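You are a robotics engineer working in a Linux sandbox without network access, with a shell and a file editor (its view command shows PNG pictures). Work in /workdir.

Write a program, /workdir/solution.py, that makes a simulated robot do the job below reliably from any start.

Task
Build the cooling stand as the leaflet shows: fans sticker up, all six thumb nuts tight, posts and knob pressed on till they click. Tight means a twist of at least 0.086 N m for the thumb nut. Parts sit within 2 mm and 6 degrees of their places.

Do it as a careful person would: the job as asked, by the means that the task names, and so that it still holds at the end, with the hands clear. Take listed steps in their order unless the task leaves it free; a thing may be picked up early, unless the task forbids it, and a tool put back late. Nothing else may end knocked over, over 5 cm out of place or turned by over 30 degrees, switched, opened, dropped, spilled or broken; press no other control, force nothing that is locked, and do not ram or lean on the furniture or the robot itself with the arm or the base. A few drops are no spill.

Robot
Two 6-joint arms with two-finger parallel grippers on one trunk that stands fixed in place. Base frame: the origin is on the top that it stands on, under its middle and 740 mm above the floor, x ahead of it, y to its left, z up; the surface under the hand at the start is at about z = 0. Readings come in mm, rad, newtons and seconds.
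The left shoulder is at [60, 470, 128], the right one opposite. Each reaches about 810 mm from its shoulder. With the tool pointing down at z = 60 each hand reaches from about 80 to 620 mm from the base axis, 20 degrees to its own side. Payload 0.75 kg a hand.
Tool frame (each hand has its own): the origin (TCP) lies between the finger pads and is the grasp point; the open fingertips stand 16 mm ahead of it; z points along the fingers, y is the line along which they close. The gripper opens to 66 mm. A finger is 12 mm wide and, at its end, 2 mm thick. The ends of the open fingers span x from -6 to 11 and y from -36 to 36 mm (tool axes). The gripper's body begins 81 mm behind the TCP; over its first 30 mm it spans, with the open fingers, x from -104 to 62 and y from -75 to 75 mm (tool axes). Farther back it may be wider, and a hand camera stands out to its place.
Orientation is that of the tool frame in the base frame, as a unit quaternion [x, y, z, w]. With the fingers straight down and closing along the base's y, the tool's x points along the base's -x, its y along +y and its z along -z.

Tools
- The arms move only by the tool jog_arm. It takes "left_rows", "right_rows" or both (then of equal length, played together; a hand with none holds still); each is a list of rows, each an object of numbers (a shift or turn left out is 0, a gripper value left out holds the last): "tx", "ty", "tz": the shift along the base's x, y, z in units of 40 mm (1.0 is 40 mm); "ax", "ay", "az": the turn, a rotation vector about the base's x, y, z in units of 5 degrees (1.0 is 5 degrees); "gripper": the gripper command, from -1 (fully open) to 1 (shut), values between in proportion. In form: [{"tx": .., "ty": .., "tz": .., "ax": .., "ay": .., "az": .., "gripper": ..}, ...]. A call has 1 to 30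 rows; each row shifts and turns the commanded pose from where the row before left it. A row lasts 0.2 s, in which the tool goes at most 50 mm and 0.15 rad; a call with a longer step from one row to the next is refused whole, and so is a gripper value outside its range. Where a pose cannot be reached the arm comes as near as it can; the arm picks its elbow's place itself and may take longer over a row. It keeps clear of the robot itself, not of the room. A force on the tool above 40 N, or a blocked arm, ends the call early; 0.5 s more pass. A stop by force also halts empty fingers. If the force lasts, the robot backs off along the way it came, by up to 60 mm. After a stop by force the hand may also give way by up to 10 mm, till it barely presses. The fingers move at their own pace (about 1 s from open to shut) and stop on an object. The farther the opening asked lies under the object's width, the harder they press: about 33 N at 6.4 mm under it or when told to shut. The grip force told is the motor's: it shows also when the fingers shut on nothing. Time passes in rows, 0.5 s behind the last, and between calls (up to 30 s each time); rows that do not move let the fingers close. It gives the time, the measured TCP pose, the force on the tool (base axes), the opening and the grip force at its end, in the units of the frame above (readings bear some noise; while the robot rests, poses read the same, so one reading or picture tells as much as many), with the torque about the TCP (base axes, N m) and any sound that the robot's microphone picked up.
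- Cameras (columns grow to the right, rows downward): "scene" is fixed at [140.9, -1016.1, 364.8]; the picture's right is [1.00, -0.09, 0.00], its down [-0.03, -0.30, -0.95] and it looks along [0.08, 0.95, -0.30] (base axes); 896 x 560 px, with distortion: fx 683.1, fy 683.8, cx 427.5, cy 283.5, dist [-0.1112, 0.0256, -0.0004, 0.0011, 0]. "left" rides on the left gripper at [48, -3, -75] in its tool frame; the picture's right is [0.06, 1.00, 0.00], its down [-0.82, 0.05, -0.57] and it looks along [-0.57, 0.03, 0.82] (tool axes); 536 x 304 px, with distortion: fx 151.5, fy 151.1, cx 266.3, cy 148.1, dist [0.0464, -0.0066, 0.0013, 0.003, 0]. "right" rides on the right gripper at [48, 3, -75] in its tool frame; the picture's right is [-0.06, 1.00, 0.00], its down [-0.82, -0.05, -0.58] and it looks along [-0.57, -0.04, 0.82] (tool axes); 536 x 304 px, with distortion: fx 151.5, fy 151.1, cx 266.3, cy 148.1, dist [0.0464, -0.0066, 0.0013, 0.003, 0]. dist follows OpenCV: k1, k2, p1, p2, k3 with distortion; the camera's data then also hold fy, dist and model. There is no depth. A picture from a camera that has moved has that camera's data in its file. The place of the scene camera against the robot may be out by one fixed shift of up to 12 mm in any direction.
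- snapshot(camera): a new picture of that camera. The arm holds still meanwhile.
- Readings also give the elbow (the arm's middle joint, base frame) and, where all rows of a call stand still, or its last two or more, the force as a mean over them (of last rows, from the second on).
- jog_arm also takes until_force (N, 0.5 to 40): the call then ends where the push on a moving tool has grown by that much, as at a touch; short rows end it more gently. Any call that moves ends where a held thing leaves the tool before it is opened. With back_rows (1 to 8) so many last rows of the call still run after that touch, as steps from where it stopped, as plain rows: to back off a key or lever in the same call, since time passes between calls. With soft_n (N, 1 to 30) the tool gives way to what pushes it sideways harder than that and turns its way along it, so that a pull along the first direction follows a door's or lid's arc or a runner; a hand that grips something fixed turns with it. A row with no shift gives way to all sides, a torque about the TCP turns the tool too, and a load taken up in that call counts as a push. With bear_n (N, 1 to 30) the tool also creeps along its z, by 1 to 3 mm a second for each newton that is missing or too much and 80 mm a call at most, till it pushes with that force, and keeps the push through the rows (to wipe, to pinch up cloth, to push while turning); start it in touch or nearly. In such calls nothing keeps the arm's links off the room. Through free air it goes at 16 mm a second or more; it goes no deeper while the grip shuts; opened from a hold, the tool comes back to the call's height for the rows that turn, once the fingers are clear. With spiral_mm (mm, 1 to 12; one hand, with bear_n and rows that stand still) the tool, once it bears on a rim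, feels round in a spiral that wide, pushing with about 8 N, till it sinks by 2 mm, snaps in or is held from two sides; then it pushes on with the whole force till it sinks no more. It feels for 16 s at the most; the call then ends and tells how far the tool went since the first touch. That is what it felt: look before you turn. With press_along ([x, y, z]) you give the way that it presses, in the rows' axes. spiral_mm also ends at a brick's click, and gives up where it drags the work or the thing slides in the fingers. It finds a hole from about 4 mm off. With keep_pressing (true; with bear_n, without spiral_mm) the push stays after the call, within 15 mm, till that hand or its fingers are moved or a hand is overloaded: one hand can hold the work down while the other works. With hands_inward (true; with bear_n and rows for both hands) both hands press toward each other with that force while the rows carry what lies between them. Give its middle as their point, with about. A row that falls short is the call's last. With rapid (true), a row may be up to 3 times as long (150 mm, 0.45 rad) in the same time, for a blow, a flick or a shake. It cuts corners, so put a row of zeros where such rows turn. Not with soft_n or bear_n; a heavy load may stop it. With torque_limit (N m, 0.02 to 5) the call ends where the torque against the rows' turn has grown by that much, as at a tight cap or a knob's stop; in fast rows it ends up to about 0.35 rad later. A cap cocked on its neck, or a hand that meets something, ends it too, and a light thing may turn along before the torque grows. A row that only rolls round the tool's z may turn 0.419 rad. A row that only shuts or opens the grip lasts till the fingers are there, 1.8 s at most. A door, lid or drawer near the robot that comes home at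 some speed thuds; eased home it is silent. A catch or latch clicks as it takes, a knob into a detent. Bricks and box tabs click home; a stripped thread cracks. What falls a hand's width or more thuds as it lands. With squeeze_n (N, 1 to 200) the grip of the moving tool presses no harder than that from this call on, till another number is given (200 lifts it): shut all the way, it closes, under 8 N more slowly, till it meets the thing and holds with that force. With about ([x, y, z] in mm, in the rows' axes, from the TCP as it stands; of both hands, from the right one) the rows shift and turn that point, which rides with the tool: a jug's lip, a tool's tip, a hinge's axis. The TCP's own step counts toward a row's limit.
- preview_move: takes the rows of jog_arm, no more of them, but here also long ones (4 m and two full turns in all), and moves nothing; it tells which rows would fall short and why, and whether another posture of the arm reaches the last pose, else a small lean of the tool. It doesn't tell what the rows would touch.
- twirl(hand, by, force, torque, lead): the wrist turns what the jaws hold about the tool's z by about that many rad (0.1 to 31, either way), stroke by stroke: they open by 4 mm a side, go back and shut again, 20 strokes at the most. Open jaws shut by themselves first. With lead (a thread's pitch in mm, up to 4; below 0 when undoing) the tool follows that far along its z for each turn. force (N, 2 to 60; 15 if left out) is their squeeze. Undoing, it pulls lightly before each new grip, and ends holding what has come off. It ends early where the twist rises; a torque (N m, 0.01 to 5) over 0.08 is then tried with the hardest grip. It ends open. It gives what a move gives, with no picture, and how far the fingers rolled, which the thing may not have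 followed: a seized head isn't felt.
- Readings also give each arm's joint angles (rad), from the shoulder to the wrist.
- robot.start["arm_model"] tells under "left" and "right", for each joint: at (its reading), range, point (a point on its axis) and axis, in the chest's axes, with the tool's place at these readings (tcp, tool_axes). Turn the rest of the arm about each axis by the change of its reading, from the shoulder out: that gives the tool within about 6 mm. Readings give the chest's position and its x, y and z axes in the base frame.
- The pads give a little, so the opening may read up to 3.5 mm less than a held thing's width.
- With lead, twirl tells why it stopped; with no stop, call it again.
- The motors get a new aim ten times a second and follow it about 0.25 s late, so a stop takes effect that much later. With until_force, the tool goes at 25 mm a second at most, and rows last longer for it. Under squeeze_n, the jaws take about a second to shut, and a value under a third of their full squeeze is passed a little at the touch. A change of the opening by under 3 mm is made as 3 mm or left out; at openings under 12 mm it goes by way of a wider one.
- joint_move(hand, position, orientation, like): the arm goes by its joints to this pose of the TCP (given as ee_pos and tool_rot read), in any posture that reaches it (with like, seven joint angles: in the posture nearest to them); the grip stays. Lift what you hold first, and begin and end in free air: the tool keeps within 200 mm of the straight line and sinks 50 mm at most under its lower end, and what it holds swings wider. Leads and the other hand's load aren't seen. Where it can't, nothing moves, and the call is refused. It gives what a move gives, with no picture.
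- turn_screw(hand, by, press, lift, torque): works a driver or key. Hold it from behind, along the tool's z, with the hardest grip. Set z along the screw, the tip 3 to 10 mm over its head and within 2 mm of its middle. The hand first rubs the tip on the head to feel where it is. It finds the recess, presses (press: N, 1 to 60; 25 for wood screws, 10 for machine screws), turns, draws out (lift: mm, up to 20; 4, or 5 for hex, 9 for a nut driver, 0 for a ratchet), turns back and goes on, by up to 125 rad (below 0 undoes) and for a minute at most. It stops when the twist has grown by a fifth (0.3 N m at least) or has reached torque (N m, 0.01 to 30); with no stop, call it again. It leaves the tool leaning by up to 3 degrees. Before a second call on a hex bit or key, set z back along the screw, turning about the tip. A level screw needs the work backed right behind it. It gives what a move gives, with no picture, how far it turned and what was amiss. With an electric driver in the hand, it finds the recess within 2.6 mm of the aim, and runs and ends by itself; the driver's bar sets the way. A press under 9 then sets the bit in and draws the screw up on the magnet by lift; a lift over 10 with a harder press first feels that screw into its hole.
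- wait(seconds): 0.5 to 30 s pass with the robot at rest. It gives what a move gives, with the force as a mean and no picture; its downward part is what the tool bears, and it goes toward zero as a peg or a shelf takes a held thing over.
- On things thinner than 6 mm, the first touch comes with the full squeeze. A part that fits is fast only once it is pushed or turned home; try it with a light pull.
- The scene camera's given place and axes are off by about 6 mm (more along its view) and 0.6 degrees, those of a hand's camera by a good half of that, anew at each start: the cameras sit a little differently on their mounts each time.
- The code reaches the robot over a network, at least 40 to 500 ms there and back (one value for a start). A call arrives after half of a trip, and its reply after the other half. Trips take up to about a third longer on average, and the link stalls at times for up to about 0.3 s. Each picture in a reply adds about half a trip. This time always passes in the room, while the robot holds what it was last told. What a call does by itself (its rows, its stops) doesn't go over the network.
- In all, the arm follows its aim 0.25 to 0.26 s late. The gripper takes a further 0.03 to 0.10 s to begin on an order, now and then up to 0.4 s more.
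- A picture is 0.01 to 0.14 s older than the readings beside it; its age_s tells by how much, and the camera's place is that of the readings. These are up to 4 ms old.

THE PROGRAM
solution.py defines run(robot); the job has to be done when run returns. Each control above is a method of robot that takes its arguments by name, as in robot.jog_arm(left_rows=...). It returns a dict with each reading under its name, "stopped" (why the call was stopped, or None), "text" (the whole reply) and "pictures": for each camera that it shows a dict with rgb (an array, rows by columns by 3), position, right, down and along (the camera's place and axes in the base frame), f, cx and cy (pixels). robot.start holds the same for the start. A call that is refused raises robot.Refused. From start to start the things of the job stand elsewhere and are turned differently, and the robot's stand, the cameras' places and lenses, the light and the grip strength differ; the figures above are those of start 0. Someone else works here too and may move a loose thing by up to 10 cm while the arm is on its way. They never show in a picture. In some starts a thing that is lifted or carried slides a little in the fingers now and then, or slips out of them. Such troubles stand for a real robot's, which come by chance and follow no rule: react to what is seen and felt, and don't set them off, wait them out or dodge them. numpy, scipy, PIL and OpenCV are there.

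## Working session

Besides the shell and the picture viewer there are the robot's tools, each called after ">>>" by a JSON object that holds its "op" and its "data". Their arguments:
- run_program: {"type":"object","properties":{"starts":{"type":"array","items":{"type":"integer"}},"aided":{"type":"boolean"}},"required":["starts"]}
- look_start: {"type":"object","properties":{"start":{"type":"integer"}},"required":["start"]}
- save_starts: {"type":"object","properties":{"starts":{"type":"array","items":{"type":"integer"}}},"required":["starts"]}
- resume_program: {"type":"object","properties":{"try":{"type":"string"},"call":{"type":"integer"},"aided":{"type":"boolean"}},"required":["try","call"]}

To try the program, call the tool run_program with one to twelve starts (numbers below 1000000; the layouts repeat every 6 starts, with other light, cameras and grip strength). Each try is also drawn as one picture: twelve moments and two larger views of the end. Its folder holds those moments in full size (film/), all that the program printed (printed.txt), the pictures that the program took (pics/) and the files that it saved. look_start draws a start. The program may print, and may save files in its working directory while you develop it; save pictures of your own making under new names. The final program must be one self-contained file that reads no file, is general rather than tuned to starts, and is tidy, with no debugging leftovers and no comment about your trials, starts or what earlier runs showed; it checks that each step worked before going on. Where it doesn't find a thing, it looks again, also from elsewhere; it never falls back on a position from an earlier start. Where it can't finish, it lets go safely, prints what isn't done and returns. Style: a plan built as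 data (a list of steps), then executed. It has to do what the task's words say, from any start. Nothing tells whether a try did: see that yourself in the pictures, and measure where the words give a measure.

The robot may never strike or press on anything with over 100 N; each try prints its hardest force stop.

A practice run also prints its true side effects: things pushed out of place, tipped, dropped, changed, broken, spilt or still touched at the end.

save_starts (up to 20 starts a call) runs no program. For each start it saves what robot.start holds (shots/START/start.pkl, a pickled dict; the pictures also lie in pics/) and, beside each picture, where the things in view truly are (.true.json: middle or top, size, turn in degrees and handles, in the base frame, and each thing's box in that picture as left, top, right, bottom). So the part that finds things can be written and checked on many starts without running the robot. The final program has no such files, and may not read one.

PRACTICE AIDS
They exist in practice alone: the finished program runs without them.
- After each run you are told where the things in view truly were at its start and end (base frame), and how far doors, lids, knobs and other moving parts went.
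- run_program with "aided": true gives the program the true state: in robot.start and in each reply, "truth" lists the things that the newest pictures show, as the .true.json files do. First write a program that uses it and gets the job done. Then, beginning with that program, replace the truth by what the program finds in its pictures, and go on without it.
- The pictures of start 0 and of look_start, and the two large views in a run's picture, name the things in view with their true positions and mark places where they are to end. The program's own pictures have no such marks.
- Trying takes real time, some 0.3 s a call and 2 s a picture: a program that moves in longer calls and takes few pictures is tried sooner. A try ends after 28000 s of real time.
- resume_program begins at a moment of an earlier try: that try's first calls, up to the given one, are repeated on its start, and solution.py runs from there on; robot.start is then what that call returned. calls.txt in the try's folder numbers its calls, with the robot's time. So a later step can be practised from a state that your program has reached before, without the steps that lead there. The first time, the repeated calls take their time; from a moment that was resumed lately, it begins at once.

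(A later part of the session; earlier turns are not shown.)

```bash
cd /workdir; sed -n 620,1130p solution.py
```

```text
            pattern &= (radius > 23) & (norm(local - 20, axis=-1) > 2.5)
            weights[outside > 0] *= 0.4
        score = (correlation(view, shown, pattern, weights) + slots)[36:-36, 36:-36]
        best = np.unravel_index(score.argmax(), score.shape)
        guesses.append((score[best], level(*grid[36:-36, 36:-36][best], yaw)))
    return max(guesses, key=lambda guess: guess[0])


def guess_parts(view, kind):
    """Level poses at which the view may show a part of this kind, with how well each matches."""
    picture, z = view.picture, kind.rests_at + kind.height
    if min(len(axis) for axis in view.axes) < 30:
        return
    for place in view.peaks(kind.score(view).astype(np.float32), 8):
        steep = norm(np.r_[place, z] - picture.pose[:3, 3]) < 1.8 * (picture.pose[2, 3] - z)
        if (steep and norm(place - view.centre) < view.reach
                and all(low < value < high for value, (low, high) in zip(place, view.area))):
            yield match_square(picture, kind, place, z) if kind.square else (1, level(*place, z))


def find_parts(picture, kinds, centre, reach, area=WORK_AREA):
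    """The parts of these kinds that stand on the table within reach of centre."""
    view, found = TopView(picture, centre, reach, area), []
    for kind in kinds:
        for match, pose in guess_parts(view, kind):
            if match < (0.5 if kind is GUARD else 0.35):
                continue
            fit = fit_lying(picture, kind, pose)
            if fit.support < 0.6 or fit.matched < 20 or kind is GUARD and not black_frame(picture, fit.pose):
                continue
            pose = along_rails(picture, fit.pose) if kind is GUARD else fit.pose
            found.append(Sighting(kind, pose, fit.support * min(match, 1), norm(pose[:3, 3] - picture.pose[:3, 3])))
    return found


def find_standing(pictures, kind, centre):
    """The parts that stand on the table near centre, in the work area or not, on which two pictures agree."""
    found = [part for picture in pictures for part in find_parts(picture, [kind], centre, 135, TABLE_AREA)]
    return [Sighting(kind, part.pose, part.support, 100.0, astray=True)
            for part in sorted(found, key=lambda part: -part.support)
            if sum(norm(part.place - other.place) < 6 for other in found) > 1]


def find_fallen(pictures, kind, centre, base):
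    """The square parts near centre, also those a little aslant or on other things; the likeliest first."""
    def fit_freely(views, pose):
        return fit_part(views, kind, pose, (6, 6, 15, 0.25, 0.25, 0.2), (5, 4, 3, 2, 2, 0))

    tilts = [np.eye(4)] + [frame(axes=rotation(0.4 * heading(k * np.pi / 3))) for k in range(6)]
    past_base = [picture.without([apply(base, PLATE_OUTLINE[0])]) for picture in pictures]
    found = []
    for picture, floor in itertools.product(pictures, (0, 25, 50)):
        for _, guess in guess_parts(TopView(picture.relative_to(frame(floor * UP)), centre, 170, TABLE_AREA), kind):
            guess = raised(guess, floor)
            if any(norm((guess - part.pose)[:3, 3]) < 10 and part.support > 0.8 for part in found):
                continue
            fit = max((fit_freely([picture], guess @ tilt) for tilt in tilts), key=lambda fit: fit.matched)
            if fit.support < 0.5 or fit.matched < 20:
                continue
            for pose in (fit.pose, level(*fit.pose[:3, 3], yaw_of(fit.pose)), guess):
                fit = fit_freely(past_base if pose[2, 3] < 20 else pictures, pose)
                if fit.support > 0.6 and fit.matched > 60 and (kind is not GUARD or black_frame(picture, fit.pose)):
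                    found.append(Sighting(kind, fit.pose, fit.support, 100.0, astray=True))
    return sorted(found, key=lambda part: -part.support)


def colour_spots(pictures, kind, centre, reach):
    """The places near centre, on the table or over it, where all the pictures have the kind's colour."""
    span = np.arange(-reach, reach + 1, 3.0)
    grid = np.vstack([plane_grid(centre[0] + span, centre[1] + span, z) for z in range(6, 79, 4)])
    score, spots = np.zeros(grid.shape[:2]), []
    for picture in pictures:
        blur = 0.42 * kind.width * picture.focal[0] / norm(picture.pose[:3, 3] - np.r_[centre, 20])
        layer = cv2.GaussianBlur((colour_layers(picture)[kind.colour] - 0.06) * picture.clear, (0, 0), blur)
        score += np.log(picture.top_view(layer, grid)[0] + 0.08) / len(pictures)
    score -= norm(grid[..., :2] - centre, axis=-1) / 300
    while score.max() > np.log(0.11) and len(spots) < 9:
        spots.append(grid.reshape(-1, 3)[score.argmax()])
        score[norm(grid[..., :2] - spots[-1][:2], axis=-1) < 20 + kind.width / 2] = -np.inf
    return [spot for spot in spots if spot[2] < grid[..., 2].max()]


def facing(picture, pose):
    """The cosine of the slant at which a picture shows the top of a part."""
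    camera = apply(inverse(pose), picture.pose[:3, 3])
    return camera[2] / norm(camera)


def right_way_round(pictures, kind, pose):
    """The pose or its reverse: a fan's top has the sticker, a post's the cap; flat parts may lie either way up."""
    def marked(trial):
        ring = apply(trial, 4.5 * heading(np.arange(8.0)[None]))
        shares = [picture.top_view(colour_layers(picture)["green" if kind is FAN else "black"], ring)[0].mean()
                  for picture in pictures if facing(picture, trial) > 0.35]
        return max(shares, default=0.3)

    return max((pose, kind.turned_over(pose)), key=marked if kind in (FAN, POST) else lambda trial: trial[2, 2])


def find_tipped(pictures, kind, spot):
    """The ways in which a part may lie at a spot, from pictures taken all round it; the likeliest first."""
    def fit_freely(views, pose):
        reaches = np.array((9, 7, 5, 3, 2, 0)) * min(max(kind.width, kind.height) / 40, 1)
        return fit_part(views, kind, pose, (10, 10, 10, 0.3, 0.3, 0.3), reaches)

    fits, found = [], []
    for tilt, count in ((0, 1), (30, 6), (60, 10), (90, 12)):
        for turn in np.arange(count) * 2 * np.pi / count:
            pose = frame(spot, rotation(tilt * DEG * heading(turn))) @ frame(kind.height / 2 * UP)
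            if kind.square:
                picture = max(pictures, key=lambda picture: facing(picture, pose))
                pose = pose @ match_square(picture.relative_to(pose), kind, (0, 0), 0, 30)[1]
                pose = fit_freely([picture], pose).pose
            fits.append(fit_freely(pictures, pose))
    poses = [fit.pose for fit in sorted(fits, key=lambda fit: -fit.matched * fit.support)[:4]]
    if kind in (NUT, KNOB):
        poses += [fit_freely(pictures, kind.turned_over(pose)).pose for pose in poses]
    else:
        poses = [right_way_round(pictures, kind, pose) for pose in poses]
    for pose in poses:
        fits = [fit_part([picture], kind, pose, [1] * 3 + [0.02] * 3, (0, 0)) for picture in pictures]
        matched, seen = np.sum([(fit.matched, fit.seen) for fit in fits], 0)
        if not kind.square and pose[2, 2] > np.cos(15 * DEG):
            pose = frame(pose[:3, 3])
        if matched > max(0.55 * seen, 55):
            found.append((matched ** 2 / seen, Sighting(kind, pose, matched / seen, astray=True)))
    return [part for _, part in sorted(found, key=lambda entry: -entry[0])]


def along_rails(picture, pose):
    """A guard's pose, with its x along the wooden rails that it lies on."""
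    points = [(a * x, b * y, -3) for a in (-1, 1) for b in (-1, 1) for x in (28, 32, 36) for y in (9, 13)]

    def wood(trial):
        colours = sample(picture.rgb, picture.project(apply(trial, [points])))[0]
        return np.maximum(colours[:, 0] - colours[:, 2], 0).sum()

    return max((pose, pose @ level(0, 0, 0, np.pi / 2)), key=wood)


def black_frame(picture, pose):
    """Whether the frame of a square part is colourless and darker than what lies round it."""
    def colour(out):
        points = [(a * x, b * y, 0) for a in (-1, 1) for b in (-1, 1) for x, y in ((out, 14), (14, out))]
        return np.median(sample(picture.rgb, picture.project(apply(pose, [points])))[0], 0)

    return np.ptp(colour(22)) < 0.4 * colour(22).max() and colour(22).mean() < 0.88 * colour(36).mean()


# ---------------------------------------------------------------------------- the arms

REAL_JOINTS = [0, 1, 3, 4, 5, 6]
FULL_OPENING = 66.0
STRAIGHT_ELBOW = 0.2  # its reading when the arm is stretched out
TIP = 16.0  # the fingertips stand this far ahead of the tool's origin
TRAVEL_Z = 95.0  # nothing on the table reaches this high
TRUNK_ROOM = 175.0  # this far from the trunk's axis the hand can turn freely
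GIVE = np.array([0, 1, 1, 0, 5, 0]) / 210e3  # of the joints that press down, in rad for each N mm


class Chain:
    """An arm's nominal kinematics, which its readings follow."""

    def __init__(self, model, chest):
        self.zero = np.array(model["at"])[REAL_JOINTS]
        self.limits = np.array(model["range"])[REAL_JOINTS]
        self.points = np.array(model["point"])[REAL_JOINTS] + chest
        axes = np.array(model["axis"])[REAL_JOINTS]
        self.axes = axes / norm(axes, axis=1)[:, None]
        self.home = frame(np.array(model["tcp"]) + chest,
                          Rotation.from_matrix(np.array(model["tool_axes"]).T).as_matrix())

    def links(self, q):
        """The tool's pose, and each joint's point and axis."""
        pose, points, axes = np.eye(4), [], []
        for point, axis, angle in zip(self.points, self.axes, q - self.zero):
            points.append(apply(pose, point))
            axes.append(pose[:3, :3] @ axis)
            turn = rotation(axis * angle)
            pose = pose @ frame(point - turn @ point, turn)
        return pose @ self.home, np.array(points), np.array(axes)

    def pose(self, q):
        return self.links(q)[0]

    def jacobian(self, q):
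        pose, points, axes = self.links(q)
        return pose, np.r_[np.cross(axes, pose[:3, 3] - points).T, axes.T]

    def shoulder_load(self, q):
        """Roughly the weight's torque on the shoulder (N m), less that at half reach."""
        pose, points, axes = self.links(q)
        masses = np.array([0.4, 0.775, 0.575, 0.6])
        places = np.array([points[1], points[2], points[4], apply(pose, (-10, 0, -80))])
        return np.cross(masses @ (places - points[1]), -9.81e-3 * UP) @ axes[1] - 4.4

    def solve(self, goal, q):
        """The joint angles near q that give this pose, or None."""
        q = np.array(q)
        for _ in range(40):
            pose, jacobian = self.jacobian(q)
            error = np.r_[goal[:3, 3] - pose[:3, 3], rotation_vector(goal[:3, :3] @ pose[:3, :3].T)]
            step = np.linalg.lstsq(jacobian, error, rcond=None)[0]
            size = np.abs(step).max()
            if size < 1e-6:
                return q
            q += step * min(1, 0.4 / size)
        return None


class Calibration:
    """How the true arm differs from its readings, learnt from views of the base.

    The unknowns are the joints' offsets (6), the shoulder's sag (1), the camera's place on the
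    hand (6), the arm's place in the world (6) and the base's x, y and yaw.
    """

    SPREAD = np.r_[0.03, 0.02, 0.02, 0.06, 0.06, 0.06, 0.001, [5] * 3, [0.007] * 3,
                   20, 20, 5, 0.012, 0.012, 0.005]
    VIEW_NOISE = np.diag(np.array([0.25] * 3 + [0.0012] * 3) ** 2)

    def __init__(self, chain, given_eye):
        self.chain, self.given_eye = chain, given_eye
        self.foot = frame(chain.points[0] * (1, 1, 0))
        self.views = []
        self.adopt(np.zeros(22))

    def adopt(self, values):
        self.values = values
        self.eye = self.given_eye @ twist(values[7:13])
        self.mount = self.foot @ twist(values[13:19]) @ inverse(self.foot)

    def error(self, load):
        return self.values[:6] + np.eye(6)[1] * self.values[6] * load

    def tool(self, q, load=None):
        load = self.chain.shoulder_load(q) if load is None else load
        return self.mount @ self.chain.pose(q + self.error(load))

    def solve(self, goal, q):
        true = self.chain.solve(inverse(self.mount) @ goal, q + self.values[:6])
        return None if true is None else true - self.error(self.chain.shoulder_load(true))

    def add(self, q, picture, fit):
        self.views.append((q, self.chain.shoulder_load(q), inverse(picture.pose) @ fit.pose,
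                           np.linalg.inv(fit.information + 1e-6 * np.eye(6)) + self.VIEW_NOISE))

    def update(self, base, base_spread):
        """Fits the unknowns to all views and returns the base's pose."""
        spread = np.r_[self.SPREAD, base_spread]
        whiten = [np.linalg.cholesky(np.linalg.inv(view[3])).T for view in self.views]

        def placed(values):
            return base @ level(values[19], values[20], 0, values[21])

        def misfit(scaled):
            self.adopt(scaled * spread)
            return np.concatenate([
                scale @ untwist(inverse(placed(self.values)) @ self.tool(q, load) @ self.eye @ seen)
                for (q, load, seen, _), scale in zip(self.views, whiten)])

        scaled = np.r_[self.values[:19], 0, 0, 0] / spread
        for turn in range(4):
            miss = misfit(scaled)
            slopes = np.stack([(misfit(scaled + e) - miss) / 1e-5 for e in np.eye(22) * 1e-5], 1)
            weights = 1 / (1 + (miss / 3) ** 2) if turn > 1 else np.ones(len(miss))
            scaled -= np.linalg.solve(slopes.T @ (slopes * weights[:, None]) + np.eye(22),
                                      slopes.T @ (weights * miss) + scaled)
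        self.adopt(scaled * spread)
        return placed(self.values)


class Lag:
    """How far each joint's aim must lead it: a bias, and a friction band in the way it moves."""

    def __init__(self, chain):
        self.chain = chain
        self.state = np.c_[[0, -0.002, -0.010, 0, 0, 0], [4, 15.6, 9, 4, 4.5, 3.6] * np.array(1e-3)]
        self.covariance = np.array([np.diag([0.008, 0.1 * band]) ** 2 for band in self.state[:, 1]])

    def lead(self, q, ways):
        lead = self.state[:, 0] + ways * self.state[:, 1]
        lead[1] += self.chain.shoulder_load(q) * (ways[1] * 0.0017 - 0.004)
        return lead

    def learn(self, surprise, ways, travel):
        self.covariance[:, 0, 0] += (0.01 * travel) ** 2 + 0.0005 ** 2
        for joint in np.flatnonzero(ways):
            row, covariance = np.array([1, ways[joint]]), self.covariance[joint]
            gain = covariance @ row / (row @ covariance @ row + (0.002 if joint < 3 else 0.004) ** 2)
            self.state[joint] += gain * np.clip(surprise[joint], -0.03, 0.03)
            covariance -= np.outer(gain, row @ covariance)


class Arm:
    """Moves one arm in the world frame, making up for its soft joints and its false readings."""

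    def __init__(self, robot, side):
        self.robot, self.side = robot, side
        start = robot.start
        self.chain = Chain(start["arm_model"][side], np.array(start["chest position"]))
        self.shoulder = self.chain.points[1]
        self.lag = Lag(self.chain)
        self.aim, self.adrift = self.chain.home, False
        self.white = np.ones(3)
        self.held = None  # the part in its fingers, with its pose in the tool frame
        self.sounds = ""
        self.take(start)
        eye = inverse(self.read_pose()) @ self.camera_reading(start["pictures"][side])
        self.calibration = Calibration(self.chain, eye)

    @staticmethod
    def camera_reading(data):
        axes = Rotation.from_matrix(np.c_[data["right"], data["down"], data["along"]])
        return frame(data["position"], axes.as_matrix())

    def read(self, name):
        return self.reply[f"{self.side}_{name}"]

    def read_pose(self):
        return frame(self.read("ee_pos"), Rotation.from_quat(self.read("tool_rot")).as_matrix())

    def take(self, reply):
        self.reply = reply
        joints = np.array(self.read("joint angles"))[REAL_JOINTS]
        finer = self.chain.solve(self.read_pose(), joints)
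        self.q = joints if finer is None else finer
        self.opening = self.read("gripper_width")
        self.sounds += str(reply.get("heard", ""))
        return reply

    @property
    def tool(self):
        return self.calibration.tool(self.q)

    def look(self):
        data = self.robot.snapshot(camera=self.side)["pictures"][self.side]
        q = self.chain.solve(self.camera_reading(data) @ inverse(self.calibration.given_eye), self.q)
        self.q = self.q if q is None else q
        picture = Picture(data, self.tool @ self.calibration.eye, self.white)
        picture.hide_fingers(self.tool, self.opening, 3 if len(self.calibration.views) > 5 else 9)
        return picture

    def bearing(self, place):
        return np.arctan2(place[1] - self.shoulder[1], place[0] - self.shoulder[0])

    def solve(self, goal):
        """The joint readings at which the tool truly has this pose, or None if out of reach."""
        bearing = self.bearing(goal[:3, 3])
        spin = wrapped(bearing - yaw_of(goal) + np.pi)
        q = self.calibration.solve(goal, np.array([bearing, 0.2, 1.6, 0, 1.3, spin]))
        if q is None or (np.abs(q - self.chain.limits.mean(1))
                         > np.diff(self.chain.limits)[:, 0] / 2 - 0.06).any():
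            return None
        wrist = self.chain.links(q)[1]
        stretched = norm(wrist[2] - wrist[1]) + norm(wrist[4] - wrist[2])
        return q if norm(wrist[4] - wrist[1]) < 0.98 * stretched else None

    @staticmethod
    def row(start, end, count=1):
        values = np.r_[(end[:3, 3] - start[:3, 3]) / 40,
                       rotation_vector(end[:3, :3] @ start[:3, :3].T) / (5 * DEG)] / count
        return dict(zip(("tx", "ty", "tz", "ax", "ay", "az"), values.tolist()))

    def allowed(self, goal, height):
        """Whether the robot would travel to goal without shying from its own body."""
        angles = [None] if self.solve(goal) is None else [self.solve(pose) for pose in self.route(goal, height)[1:]]
        if any(q is None for q in angles):
            return False
        poses = [self.aim] + [self.chain.pose(q) for q in angles]
        rows = [self.row(start, end) for start, end in zip(poses, poses[1:])]
        try:
            return "fall short" not in self.robot.preview_move(**{self.side + "_rows": rows})["text"]
        except self.robot.Refused:
            return False

    def send(self, poses, opening=None):
        """Plays poses of the readings' frame as rows."""
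        rows = []
        for pose in poses:
            count = int(max(norm(pose[:3, 3] - self.aim[:3, 3]) / 49,
                            norm(rotation_vector(pose[:3, :3] @ self.aim[:3, :3].T)) / 0.147)) + 1
            rows += [self.row(self.aim, pose, count) for _ in range(count)]
            self.aim = pose
        if opening is not None:
            rows[0]["gripper"] = float(np.clip(1 - 2 * opening / FULL_OPENING, -1, 1))
        for first in range(0, len(rows), 30):
            reply = self.take(self.robot.jog_arm(**{self.side + "_rows": rows[first:first + 30]}))
            if reply["stopped"] or "out of reach" in reply["text"]:
                self.resume()
                raise Failed(f"the {self.side} arm stopped: {reply['stopped'] or 'out of reach'}")
            if self.held and not self.held.kind.fills(self.opening):
                raise Failed(f"the {self.held.kind.name} slipped out of the fingers")

    def resume(self):
        """Takes up the aim again, roughly, after the robot has moved it by itself."""
        self.aim = self.chain.pose(self.q + self.lag.lead(self.q, np.zeros(6)))
        self.adrift = True

    def anchor(self, q):
        """Goes by the joints to q, which makes the aim exactly known; the hand has to be in free air."""
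        aim = self.chain.pose(q + self.lag.lead(q, np.zeros(6)))
        try:
            self.take(self.robot.joint_move(hand=self.side, position=aim[:3, 3].tolist(),
                                            orientation=Rotation.from_matrix(aim[:3, :3]).as_quat().tolist(),
                                            like=np.insert(q, 2, 0).tolist()))
            self.aim, self.adrift = aim, False
        except self.robot.Refused:
            pass

    def bend_elbow(self, q):
        """Takes a stretched arm to q by its joints; on a straight line the elbow may bend the wrong way."""
        for _ in range(5):
            if self.q[2] > STRAIGHT_ELBOW + 0.4:
                return
            if self.q[2] < STRAIGHT_ELBOW:
                self.anchor(np.r_[self.q[:2], 0.08, self.q[3], min(self.q[4], 2.1), self.q[5]])
            self.anchor(q)
        raise Failed(f"the {self.side} elbow does not bend")

    def follow(self, path, opening=None, free=True):
        """Leads the joints along a path, then rests the aim amid their friction bands."""
        start, ways, aims = self.q, np.zeros(6), []
        for before, q in zip([start] + path, path):
            ways = np.where(np.abs(q - before) > 2e-4, np.sign(q - before), ways)
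            aims.append(q + self.lag.lead(q, ways))
        aims += [aims[-1], aims[-1], path[-1] + self.lag.lead(path[-1], np.zeros(6))]
        self.send([self.chain.pose(aim) for aim in aims], opening)
        if free and not self.adrift:
            self.lag.learn(path[-1] - self.q, ways, np.abs(path[-1] - start).max())

    def move(self, *goals, opening=None, step=30.0, free=True):
        """Goes through the poses on straight lines, with a short rest at each corner."""
        path, pose, q = [], self.tool, self.q
        for goal in goals:
            path += path[-1:]
            shift = goal[:3, 3] - pose[:3, 3]
            turn = rotation_vector(goal[:3, :3] @ pose[:3, :3].T)
            count = int(max(norm(shift) / step, norm(turn) / 0.12)) + 1
            for part in np.arange(1, count + 1) / count:
                q = self.calibration.solve(
                    frame(pose[:3, 3] + part * shift, rotation(part * turn) @ pose[:3, :3]), q)
                if q is None:
                    raise Failed(f"the {self.side} arm cannot reach that far")
                path.append(q)
            pose = goal
        self.follow(path, opening, free)

    def route(self, goal, height):
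        """The poses of a way to goal that keeps the tool at or above height, and turns it clear of the trunk."""
        q = self.solve(goal)
        if q is None:
            raise Failed(f"the {self.side} arm cannot reach that far")
        turn = abs(q[5] - self.q[5])
        by_trunk = turn > 0.7 and min(norm(self.tool[:2, 3]), norm(goal[:2, 3])) < TRUNK_ROOM
        height = max(height, by_trunk * (TRAVEL_Z + TIP))
        start, end = (raised(pose, max(height - pose[2, 3], 0)) for pose in (self.tool, goal))
        detour = [frame((max(TRUNK_ROOM - pose[0, 3], 0), 0, 0)) @ pose for pose in (start, end) if by_trunk]
        middle = np.mean(detour or [start, end], 0)[:3, 3]
        unwind = [pointing_down(middle, self.bearing(middle))] if turn > 2 else []
        return [start, *detour[:1], *unwind, *detour[1:], end, goal]

    def travel(self, goal, height, opening=None):
        if self.adrift:
            self.move(self.route(goal, height)[0])
            self.anchor(self.q)
        self.move(*self.route(goal, height), opening=opening)

    def settle(self, goal, point=(0, 0, TIP), tolerance=0.5, tries=4, free=True):
        """Brings a point of the tool exactly over its goal; the wrist makes the last corrections."""
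        wanted = self.calibration.solve(goal, self.q)
        if wanted is None:
            raise Failed(f"the {self.side} arm cannot reach that far")
        for turn in range(tries + 1):
            tool = self.tool
            error = apply(goal, point) - apply(tool, point)
            lean = rotation_vector(goal[:3, :3] @ tool[:3, :3].T)
            if turn == tries or (np.hypot(norm(error[:2]), 20 * lean[2]) < tolerance
                                 and abs(error[2]) < 1 + tolerance and norm(lean) < 0.012 + 0.01 * tolerance):
                return norm(error[:2])
            if turn and norm(error) > 6.5:
                raise Failed(f"something is in the {self.side} hand's way")
            step = wanted - self.q
            step[np.abs(step) < np.array([3, 3, 3, 0, 0, 3]) * (1e-3 if turn < 2 else 1.5e-3)] = 0
            for _ in range(2):
                here = apply(self.calibration.tool(self.q + step), point)
                slopes = np.stack([(apply(self.calibration.tool(self.q + step + e), point) - here)
                                   for e in np.eye(6)[3:5] * 1e-4], 1) / 1e-4
                step[3:5] += np.linalg.solve(slopes[:2], (apply(goal, point) - here)[:2])
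            step[np.abs(step) < 0.8e-3] = 0
            self.follow([self.q + step], free=free)

    def swing(self, q, rise):
        """The joint angles after the shoulder alone has raised the tool by rise."""
        return q + np.eye(6)[1] * rise / self.chain.jacobian(q)[1][2, 1]

    def sink(self, line, depth, force=0.0):
        """Goes down by depth along the upright through a pose, pressing harder by force if blocked."""
        height = self.tool[2, 3]
        q = self.calibration.solve(raised(line, height - depth - line[2, 3]), self.q)
        self.follow([q - force * self.chain.jacobian(q)[1][2] * GIVE], free=False)
        return height - self.tool[2, 3]

    def press(self, line, bottom, most):
        """Sinks till the tool is down at bottom, something snaps home or most newtons do not move it."""
        force = 0
        while force <= most and self.tool[2, 3] > bottom and "snap" not in self.sounds:
            if self.sink(line, min(3, self.tool[2, 3] - bottom + 1.5), force) < 0.7:
                force += 4
        self.sink(line, 0)
```

```bash
cd /workdir; sed -n 1130,1500p solution.py
```

```text
    def roll(self, angle, pace=0.41, **options):
        """Turns the wrist alone, by pace in each row; returns why it was stopped, if it was."""
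        count = int(abs(angle) / pace) + 1
        rows = [self.row(self.aim, self.aim @ level(0, 0, 0, angle / count)) for _ in range(count)]
        self.aim = self.aim @ level(0, 0, 0, angle)
        reply = self.take(self.robot.jog_arm(**{self.side + "_rows": rows}, **options))
        if reply["stopped"] or "out of reach" in reply["text"]:
            self.resume()
        return reply["stopped"]

    def rise(self, height):
        self.move(raised(self.tool, height), step=10, free=False)

    def grip(self, opening):
        self.send([self.aim], opening)
        return self.opening


# ---------------------------------------------------------------------------- the table

RAILS_HALF = (42.0, 16.0)  # of the stretch of both rails that belongs to one guard
EASEL_FOOT = 462.0  # the leaflet leans back at 60 degrees from here or farther out, clear of the parts
EASEL_END = 50.0  # it reaches no farther to the left

# Points on the outside of a finger (the +y one, shut) and of the gripper's body, in the tool frame.
FINGER_SKIN = np.array([(x, y, z) for z, y in ((16, 3), (11, 5), (6, 7), (0, 10), (-6, 12), (-14, 16), (-22, 19),
                                               (-29, 25), (-36, 31), (-50, 42))
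                        for x in np.linspace(-7, 11, 7)], float)
BODY_SKIN = np.array([(x, side * y, -81) for side in (-1, 1) for start, end in itertools.pairwise(
    ((62, 0), (62, 25), (20, 75), (-20, 75), (-104, 22), (-104, 0))) for x, y in np.linspace(start, end, 5)])


def hand_points(opening, width=None):
    """Points on the hand, and where its fingers pass as they shut down to width."""
    finger = np.vstack([FINGER_SKIN + (0, half, 0) for half in np.arange(opening / 2, (width or opening) / 2 - 3, -3)])
    return np.vstack([finger, finger * (1, -1, 1), BODY_SKIN])


def gap_to(points, pose, half, square):
    """How far points are from an upright block or cylinder with its top face at pose."""
    local = apply(inverse(pose), points)
    aside = (np.abs(local[:, :2]) - half).max(1) if square else norm(local[:, :2], axis=1) - half
    return np.maximum(aside, local[:, 2])


def crowding(gaps):
    """What it costs to come this near to things."""
    return sum(weight * np.maximum(room - gaps, 0).sum() for room, weight in ((12, 0.7), (4, 3), (1.5, 15)))


class Bench:
    """What is known of the table: the base, the parts that lie about and the steps that are built."""

    def __init__(self, shoulders):
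        self.shoulders = shoulders
        self.base = None
        self.loose = []
        self.built = []
        self.rails = []  # the stretches of the guards' rails that lie bare

    def seat(self, step):
        return self.base @ frame(step.seat)

    def under_base(self, place):
        return gap_to(np.r_[place, 0][None], self.base, PLATE_HALF, True)[0] < 0

    def without_built(self, picture, base):
        return picture.without([step.kind.corners(base @ frame(step.seat)) for step in self.built])

    def without_alike(self, picture, kind):
        """A copy of the picture in which the known things that may have this kind's colour are hidden."""
        known = [(step.kind, self.seat(step)) for step in self.built] + [(part.kind, part.pose) for part in self.loose]
        vents = [apply(self.base, rows[:, :3]) for rows in VENT_EDGES if kind.colour == "black"]
        return picture.without(vents + [other.corners(pose) for other, pose in known
                                        if other is kind or other.square and kind.square])

    def fit_base(self, picture, guess, spread, reaches):
        return fit_edges([(self.without_built(picture, guess), picture.gray)], base_edges, guess,
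                         (spread, spread, 0.5, 0.002, 0.002, spread / 150), reaches)

    def enter(self, part):
        """Lists a part as loose, unless a better sighting tells of something else at its place."""
        rivals = [other for other in self.loose if other.overlaps(part)]
        if all(part.support / part.distance > other.support / other.distance for other in rivals):
            self.loose = [other for other in self.loose if other not in rivals] + [part]

    def note(self, picture, centre, reach):
        for part in find_parts(self.without_built(picture, self.base), KINDS, centre, reach):
            if not self.under_base(part.place):
                self.enter(part)

    def see_again(self, picture, part):
        """Brings a part's pose and its surroundings up to date; tells whether it is still there."""
        self.loose.remove(part)
        fit = fit_lying(picture, part.kind, part.pose)
        if fit.support > 0.5:
            part.pose, part.distance = fit.pose, 1.0
            self.loose.append(part)
        self.note(picture, part.place, 140)
        part.distance = norm(part.pose[:3, 3] - picture.pose[:3, 3])
        return part in self.loose

    def gaps(self, points, ignored=None):
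        """How near the points come to each thing but the table and the ignored part."""
        bodies = [(self.base, PLATE_HALF, True), (frame((0, 0, 400)), 45, False)]
        for shoulder in self.shoulders:
            bodies += [(frame(shoulder * (1, 1, 0) + height * UP), radius, False)
                       for radius, height in ((100, 20), (62, 400))]
        bodies += [(self.base @ frame(stud + STUD_HEIGHT * UP), 2, False) for stud in STUDS]
        bodies += [(self.base @ frame(peg + PEG_HEIGHT * UP), 4, False) for peg in PEGS + [SHAFT]]
        bodies += [(self.seat(step), step.kind.width / 2, step.kind.square) for step in self.built]
        bodies += [part.body for part in self.loose if part is not ignored]
        bodies += [(pose, RAILS_HALF, True) for pose in self.rails]
        laid_out = ignored.place[0] + ignored.kind.width / 2 + 20 if ignored and not ignored.astray else 0
        easel = (max(EASEL_FOOT, laid_out) - points[:, 0]) * np.sin(60 * DEG) + points[:, 2] * np.cos(60 * DEG)
        easel = np.maximum(easel, points[:, 1] - EASEL_END)
        return np.array([easel.min()] + [gap_to(points, *body).min() for body in bodies])

    def could_be_new(self, part):
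        """Whether a stray part is none of the known ones, nor lies inside anything built."""
        built = [Sighting(step.kind, self.seat(step)) for step in self.built]
        solids = [(self.base, PLATE_HALF, True)] + [other.body for other in built]
        corners = part.kind.corners(part.pose)
        points = np.vstack([corners, (corners + part.middle) / 2])
        return (all(norm(other.middle - part.middle) > 7 for other in built + self.loose if other.kind is part.kind)
                and points[:, 2].min() > -6 and all(gap_to(points, *solid).min() > -6 for solid in solids))

    def enter_stray(self, parts):
        """Lists the first of these sightings that can be a part not yet known; tells whether one could."""
        part = next(filter(self.could_be_new, parts), None)
        if part:
            self.loose = [other for other in self.loose if not other.overlaps(part)] + [part]
        return bool(part)


# ---------------------------------------------------------------------------- the plan

@dataclass(frozen=True, eq=False)
class Step:
    name: str
    actions: tuple  # the builder's methods that carry it out and check it
    kind: Kind = None
    seat: np.ndarray = None  # where the middle of the part's top face ends, in the base's frame
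    pin: float = 0.0  # the height of the stud or peg that it goes over
    play: float = 0.0  # how far it slides down that pin


def make_plan():
    plan = [Step("parking the arms", ("withdraw",)), Step("finding the base", ("find_base",)),
            Step("finding the parts", ("survey",))]
    top = 0.0
    for kind in (FILTER, FAN, GUARD):
        plan += [Step(f"{kind.name} {number}", ("put_on", "check"), kind, station + (top + kind.height) * UP,
                      STUD_HEIGHT, STUD_HEIGHT - top) for number, station in enumerate(STATIONS, 1)]
        top += kind.height
    for kind, fasten, places, floor, pin, play in ((NUT, "screw_down", STUDS, top, STUD_HEIGHT, 4),
                                                   (POST, "press_home", PEGS, 0, PEG_HEIGHT, 8.5),
                                                   (KNOB, "press_home", [SHAFT], 0, PEG_HEIGHT, 8.5)):
        plan += [Step(f"{kind.name} {number}", ("put_on", fasten, "check"), kind,
                      place + (floor + kind.height) * UP, pin, play) for number, place in enumerate(places, 1)]
    return plan + [Step("taking the hands away", ("withdraw",))]


# Views of the base: the point on it (x, y), the camera's distance, its yaw, pitch and roll in degrees.
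CALIBRATION_VIEWS = [
    (0, 10, 250, 0, -8, 0), (0, 10, 230, 35, 0, 8), (40, 10, 200, 60, -10, -10), (-60, 10, 190, 20, 18, 0),
    (-70, 10, 190, -25, 0, 18), (0, 10, 200, -55, -5, 0), (70, 10, 190, -25, 15, -15),
    (80, 10, 180, 15, -22, -5), (0, 10, 175, 0, 5, 22), (-20, 10, 175, 10, -25, 0),
    (0, 10, 175, 0, 20, -15), (0, 10, 260, 10, 10, 0)]
ENOUGH_VIEWS = 7
# The points of the table from which it is searched for parts.
SURVEY_POINTS = [(260, -480), (410, -480), (420, -350), (300, -380), (190, -330), (150, -200), (410, -210),
                 (410, -80), (280, -60), (150, -70), (210, 70), (370, 60), (460, 90)]
# Views of a place where a part has gone astray, from above and aslant: the camera's yaw and pitch in degrees.
WIDE_VIEWS = [(0, 0), (70, -10), (-70, -10)]
SLANT_VIEWS = [(-125, 25), (-60, 25), (0, 25), (60, 25), (125, 25), (0, -45)]
TAKING_LEAN, SETTING_LEAN = 53 * DEG, 42 * DEG  # how far the hand may lean over the table
PAD_MIDDLE = 1.5  # along the tool's x
NUT_TWIST = 0.13  # N m, well over the least that counts as tight
WIND = 2.7  # the wrist turns a nut from this far one way to this far the other way


def viewing(target, distance, yaw, pitch=0.0, roll=0.0):
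    """The tool pose whose camera has the target in the part of its picture clear of the fingers."""
    pose = pointing_down((0, 0, 0), yaw, pitch, roll)
    return frame(target - apply(pose, (48 - 0.26 * distance, 0, -75 + 0.966 * distance)), pose[:3, :3])


def holding(kind, pitch=0.0, shift=0.0):
    """The tool's pose in a part's frame when it holds the part, shift off its middle along x."""
    axes = pointing_down((0, 0, 0), 0, pitch)[:3, :3]
    depth = kind.grip_depth - 5 * abs(np.sin(pitch))
    below = 0.6 * depth if abs(pitch) < 60 * DEG else kind.height / 2
    return frame((shift, 0, -below) - axes @ (PAD_MIDDLE, 0, TIP - 0.4 * depth), axes)


class PinSearch:
    """Where a pin may lie against the place where it was seen, given where it was not felt."""

    def __init__(self):
        span = np.arange(-4, 4.1, 0.25)
        self.places = plane_grid(span, span, 0)
        distance = norm(self.places, axis=-1)
        self.belief = np.exp(-0.5 * (distance / 0.6) ** 2) + 0.08 * np.exp(-0.5 * (distance / 1.6) ** 2)

    def best(self):
        return self.places.reshape(-1, 3)[cv2.GaussianBlur(self.belief, (0, 0), 2.4).argmax()]

    def missed(self, offset):
        self.belief *= 1 - 0.85 * np.exp(-(norm(self.places[..., :2] - offset[:2], axis=-1) / 0.9) ** 4)


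# ---------------------------------------------------------------------------- the builder

class Builder:
    def __init__(self, robot):
        self.left, self.right = Arm(robot, "left"), Arm(robot, "right")
        self.bench = Bench([self.left.shoulder, self.right.shoulder])
        self.middle = 0.0  # where the right fingers meet, along the tool's y
        self.surveys = 0
        self.fumbled = None  # the held part, if it has once failed to go on
        self.lost = []  # parts that have gone astray, where they were last
        self.missed = []  # tool poses at which taking a part or laying it down went wrong

    # ------------------------------------------------------------ looking

    def park(self, arm):
        rest = pointing_down((330, 0.88 * arm.shoulder[1], 270))
        if arm.tool[2, 3] > 170:
            arm.bend_elbow(arm.solve(rest))
        arm.travel(rest, 150)

    def look_at(self, arm, target, distance, yaw, pitch=0.0, roll=0.0):
        """A picture of a point, from as nearly that way as the arm can reach; None if it cannot."""
        view = viewing(target, distance, yaw, pitch, roll)
        back = frame(target, rotation(heading(arm.bearing(target) - np.pi / 2) * 5 * DEG)) @ frame(-target)
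        for _ in range(10):
            if self.bench.gaps(apply(view, hand_points(FULL_OPENING))).min() > 12 and arm.allowed(view, 120):
                arm.travel(view, 120, None if arm.held else FULL_OPENING)
                return arm.look().without([arm.held.kind.corners(arm.tool @ arm.held.pose)] if arm.held else [], 5)
            view = back @ view
        return None

    def look_round(self, arm, target, distance, views):
        return list(filter(None, [self.look_at(arm, target, distance, arm.bearing(target) + turn * DEG, pitch * DEG)
                                  for turn, pitch in views]))

    def find_base(self, _step):
        arm = self.right
        for place in ((260, -220), (260, -350), (260, -100)):
            arm.travel(viewing(np.r_[place, PLATE_Z], 300, 0, -8 * DEG), 150)
            picture = arm.look()
            fit = search_base(picture)
            if fit.support > 0.7:
                arm.calibration.add(arm.q, picture, fit)
                self.bench.base = arm.calibration.update(level(*fit.pose[:2, 3], PLATE_Z, yaw_of(fit.pose)),
                                                         (100, 100, 1))
                return self.calibrate(arm)
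        raise Failed("the base is not in sight")

    def calibrate(self, arm):
        bench, calibration, whites = self.bench, arm.calibration, []
        base_spread = (100, 100, 1) if arm is self.right else (0.1, 0.1, 0.0005)
        for x, y, distance, yaw, pitch, roll in CALIBRATION_VIEWS:
            target = apply(bench.base, (x, y, 0))
            target -= max(norm((target - arm.shoulder)[:2]) - 620, 0) * heading(arm.bearing(target))
            facing = yaw_of(bench.base) + np.pi / 2 if arm is self.right else arm.bearing(target)
            picture = self.look_at(arm, target, distance, facing + yaw * DEG, pitch * DEG, roll * DEG)
            if picture is None:
                continue
            picture = bench.without_built(picture, bench.base)
            fit = fit_edges([(picture, picture.gray)], base_edges, bench.base, [15, 15, 15, 0.08, 0.08, 0.08],
                            (7, 5, 3, 2, 1.5))
            if fit.support < 0.7:
                fit = search_base(picture)
            if fit.support > 0.7:
                calibration.add(arm.q, picture, fit)
                bench.base = calibration.update(bench.base, base_spread)
                pixels = picture.project(apply(fit.pose, plane_grid(np.arange(-40, 41, 20), [-25], 0)))
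                whites += list(sample(picture.rgb, pixels)[0][picture.shows(pixels)])
        if len(calibration.views) < ENOUGH_VIEWS:
            raise Failed(f"the {arm.side} camera does not see the base well enough")
        arm.white = arm.white * np.median(whites / np.mean(whites, 1)[:, None], 0)

    def survey(self, _step=None):
        """Looks the table over for loose parts, each time from other places."""
        arm = self.right
        turn, distance = ((0, 240), (35, 215), (-35, 270))[self.surveys % 3]
        self.surveys += 1
        for place in SURVEY_POINTS:
            picture = self.look_at(arm, np.r_[place, 0.0], distance, arm.bearing(place) + turn * DEG)
            if picture is not None:
                self.bench.note(picture, place, 220)

    def locate_base(self, picture, least_support=0.45):
        """The base's pose as this picture shows it; where little of it shows, mostly as last seen."""
        bench = self.bench
        for spread in (3, 0.3):
            fit = bench.fit_base(picture, bench.base, spread, (5, 3, 2, 1.5))
            if fit.matched > 18:
                break
        if fit.matched + 2 < least_support * fit.seen:
            raise Failed("the base is not where it was")
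        bench.base = level(*fit.pose[:2, 3], PLATE_Z, yaw_of(fit.pose))
        return fit.pose

    def find_base_again(self):
        """Looks at the whole base, which may have been moved with all that is built on it."""
        bench, known = self.bench, self.bench.base
        for distance, turn in ((260, 0), (300, 40), (300, -40)):
            picture = self.look_at(self.right, known[:3, 3], distance, yaw_of(known) + np.pi / 2 + turn * DEG)
            if picture is None:
                continue
            guesses = [known] + guess_base(picture, yaw_of(known) + np.arange(-60, 61, 6) * DEG)
            fit = max((bench.fit_base(picture, guess, 15, (9, 7, 5, 3, 2, 1.5)) for guess in guesses),
                      key=lambda fit: fit.matched)
            if fit.support > 0.7 and fit.matched > 35:
                bench.base = level(*fit.pose[:2, 3], PLATE_Z, yaw_of(fit.pose))
                return
        raise Failed("the base is not in sight")

    def seek(self, kind, last):
        """Looks round the point where a part was last, and closely at each spot where it may lie tipped."""
        def spots(views, centre, reach):
            found = colour_spots([bench.without_alike(view, kind) for view in views], kind, centre, reach)
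            return [spot for spot in found if len(views) > 1 and bench.gaps(spot[None]).min() > -8]

        bench, place = self.bench, last[:2]
        wide = self.look_round(self.right, np.r_[place, 20], 200, WIDE_VIEWS)
        if kind.square and bench.enter_stray(find_fallen(wide, kind, place, bench.base)):
            return True
        if kind is POST and bench.enter_stray(find_standing(wide, kind, place)):
            return True
        likely = spots(wide, place, 150)[:3]
        for spot in [last, *likely] if last[2] < 45 else likely + [np.r_[place, 25]] * kind.square:
            close = self.look_round(self.right, spot, 145 + max(kind.width, kind.height) / 2, SLANT_VIEWS)
            if len(close) > 1 and any(bench.enter_stray(find_tipped(close, kind, guess))
                                      for guess in spots(close, spot[:2], 40)[:1] + [spot]):
                return True
        return False

    def find_part(self, kind):
        """The loose part of a kind that is best taken next: a stray one first, as it may be in the way."""
        def choices():
            return [part for part in self.bench.loose if part.kind is kind]

        def cost(part):
            return next(self.grips(self.right, part), [100])[0] - 10 * part.support - 1000 * part.astray

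        for part in list(self.lost):
            if part.kind is not kind or self.seek(kind, part.middle):
                self.lost.remove(part)
        if not choices():
            self.survey()
        for place in [self.bench.base[:2, 3]] + SURVEY_POINTS:
            if choices():
                return min(choices(), key=cost)
            self.seek(kind, np.r_[place, TRAVEL_Z])
        raise Failed(f"no {kind.name} is in sight")

    # ------------------------------------------------------------ taking parts

    def grips(self, arm, part):
        """The ways to take a part that the arm can reach, as (cost, turn, grip), the best first."""
        kind, bearing, ways = part.kind, arm.bearing(part.place), []
        hand = hand_points(kind.opening, kind.width)
        turns = np.arange(0, 360, 180 if kind is GUARD and not part.astray else 90 if kind.square else 15) * DEG
        if not kind.square:
            turns += np.arctan2(part.pose[2, 1], part.pose[2, 0]) if part.tipped else bearing - yaw_of(part.pose)
        pitches = (0, -8, 8, -15, 15, -22, 22, -30) + (30, -38, 38) * part.astray
```

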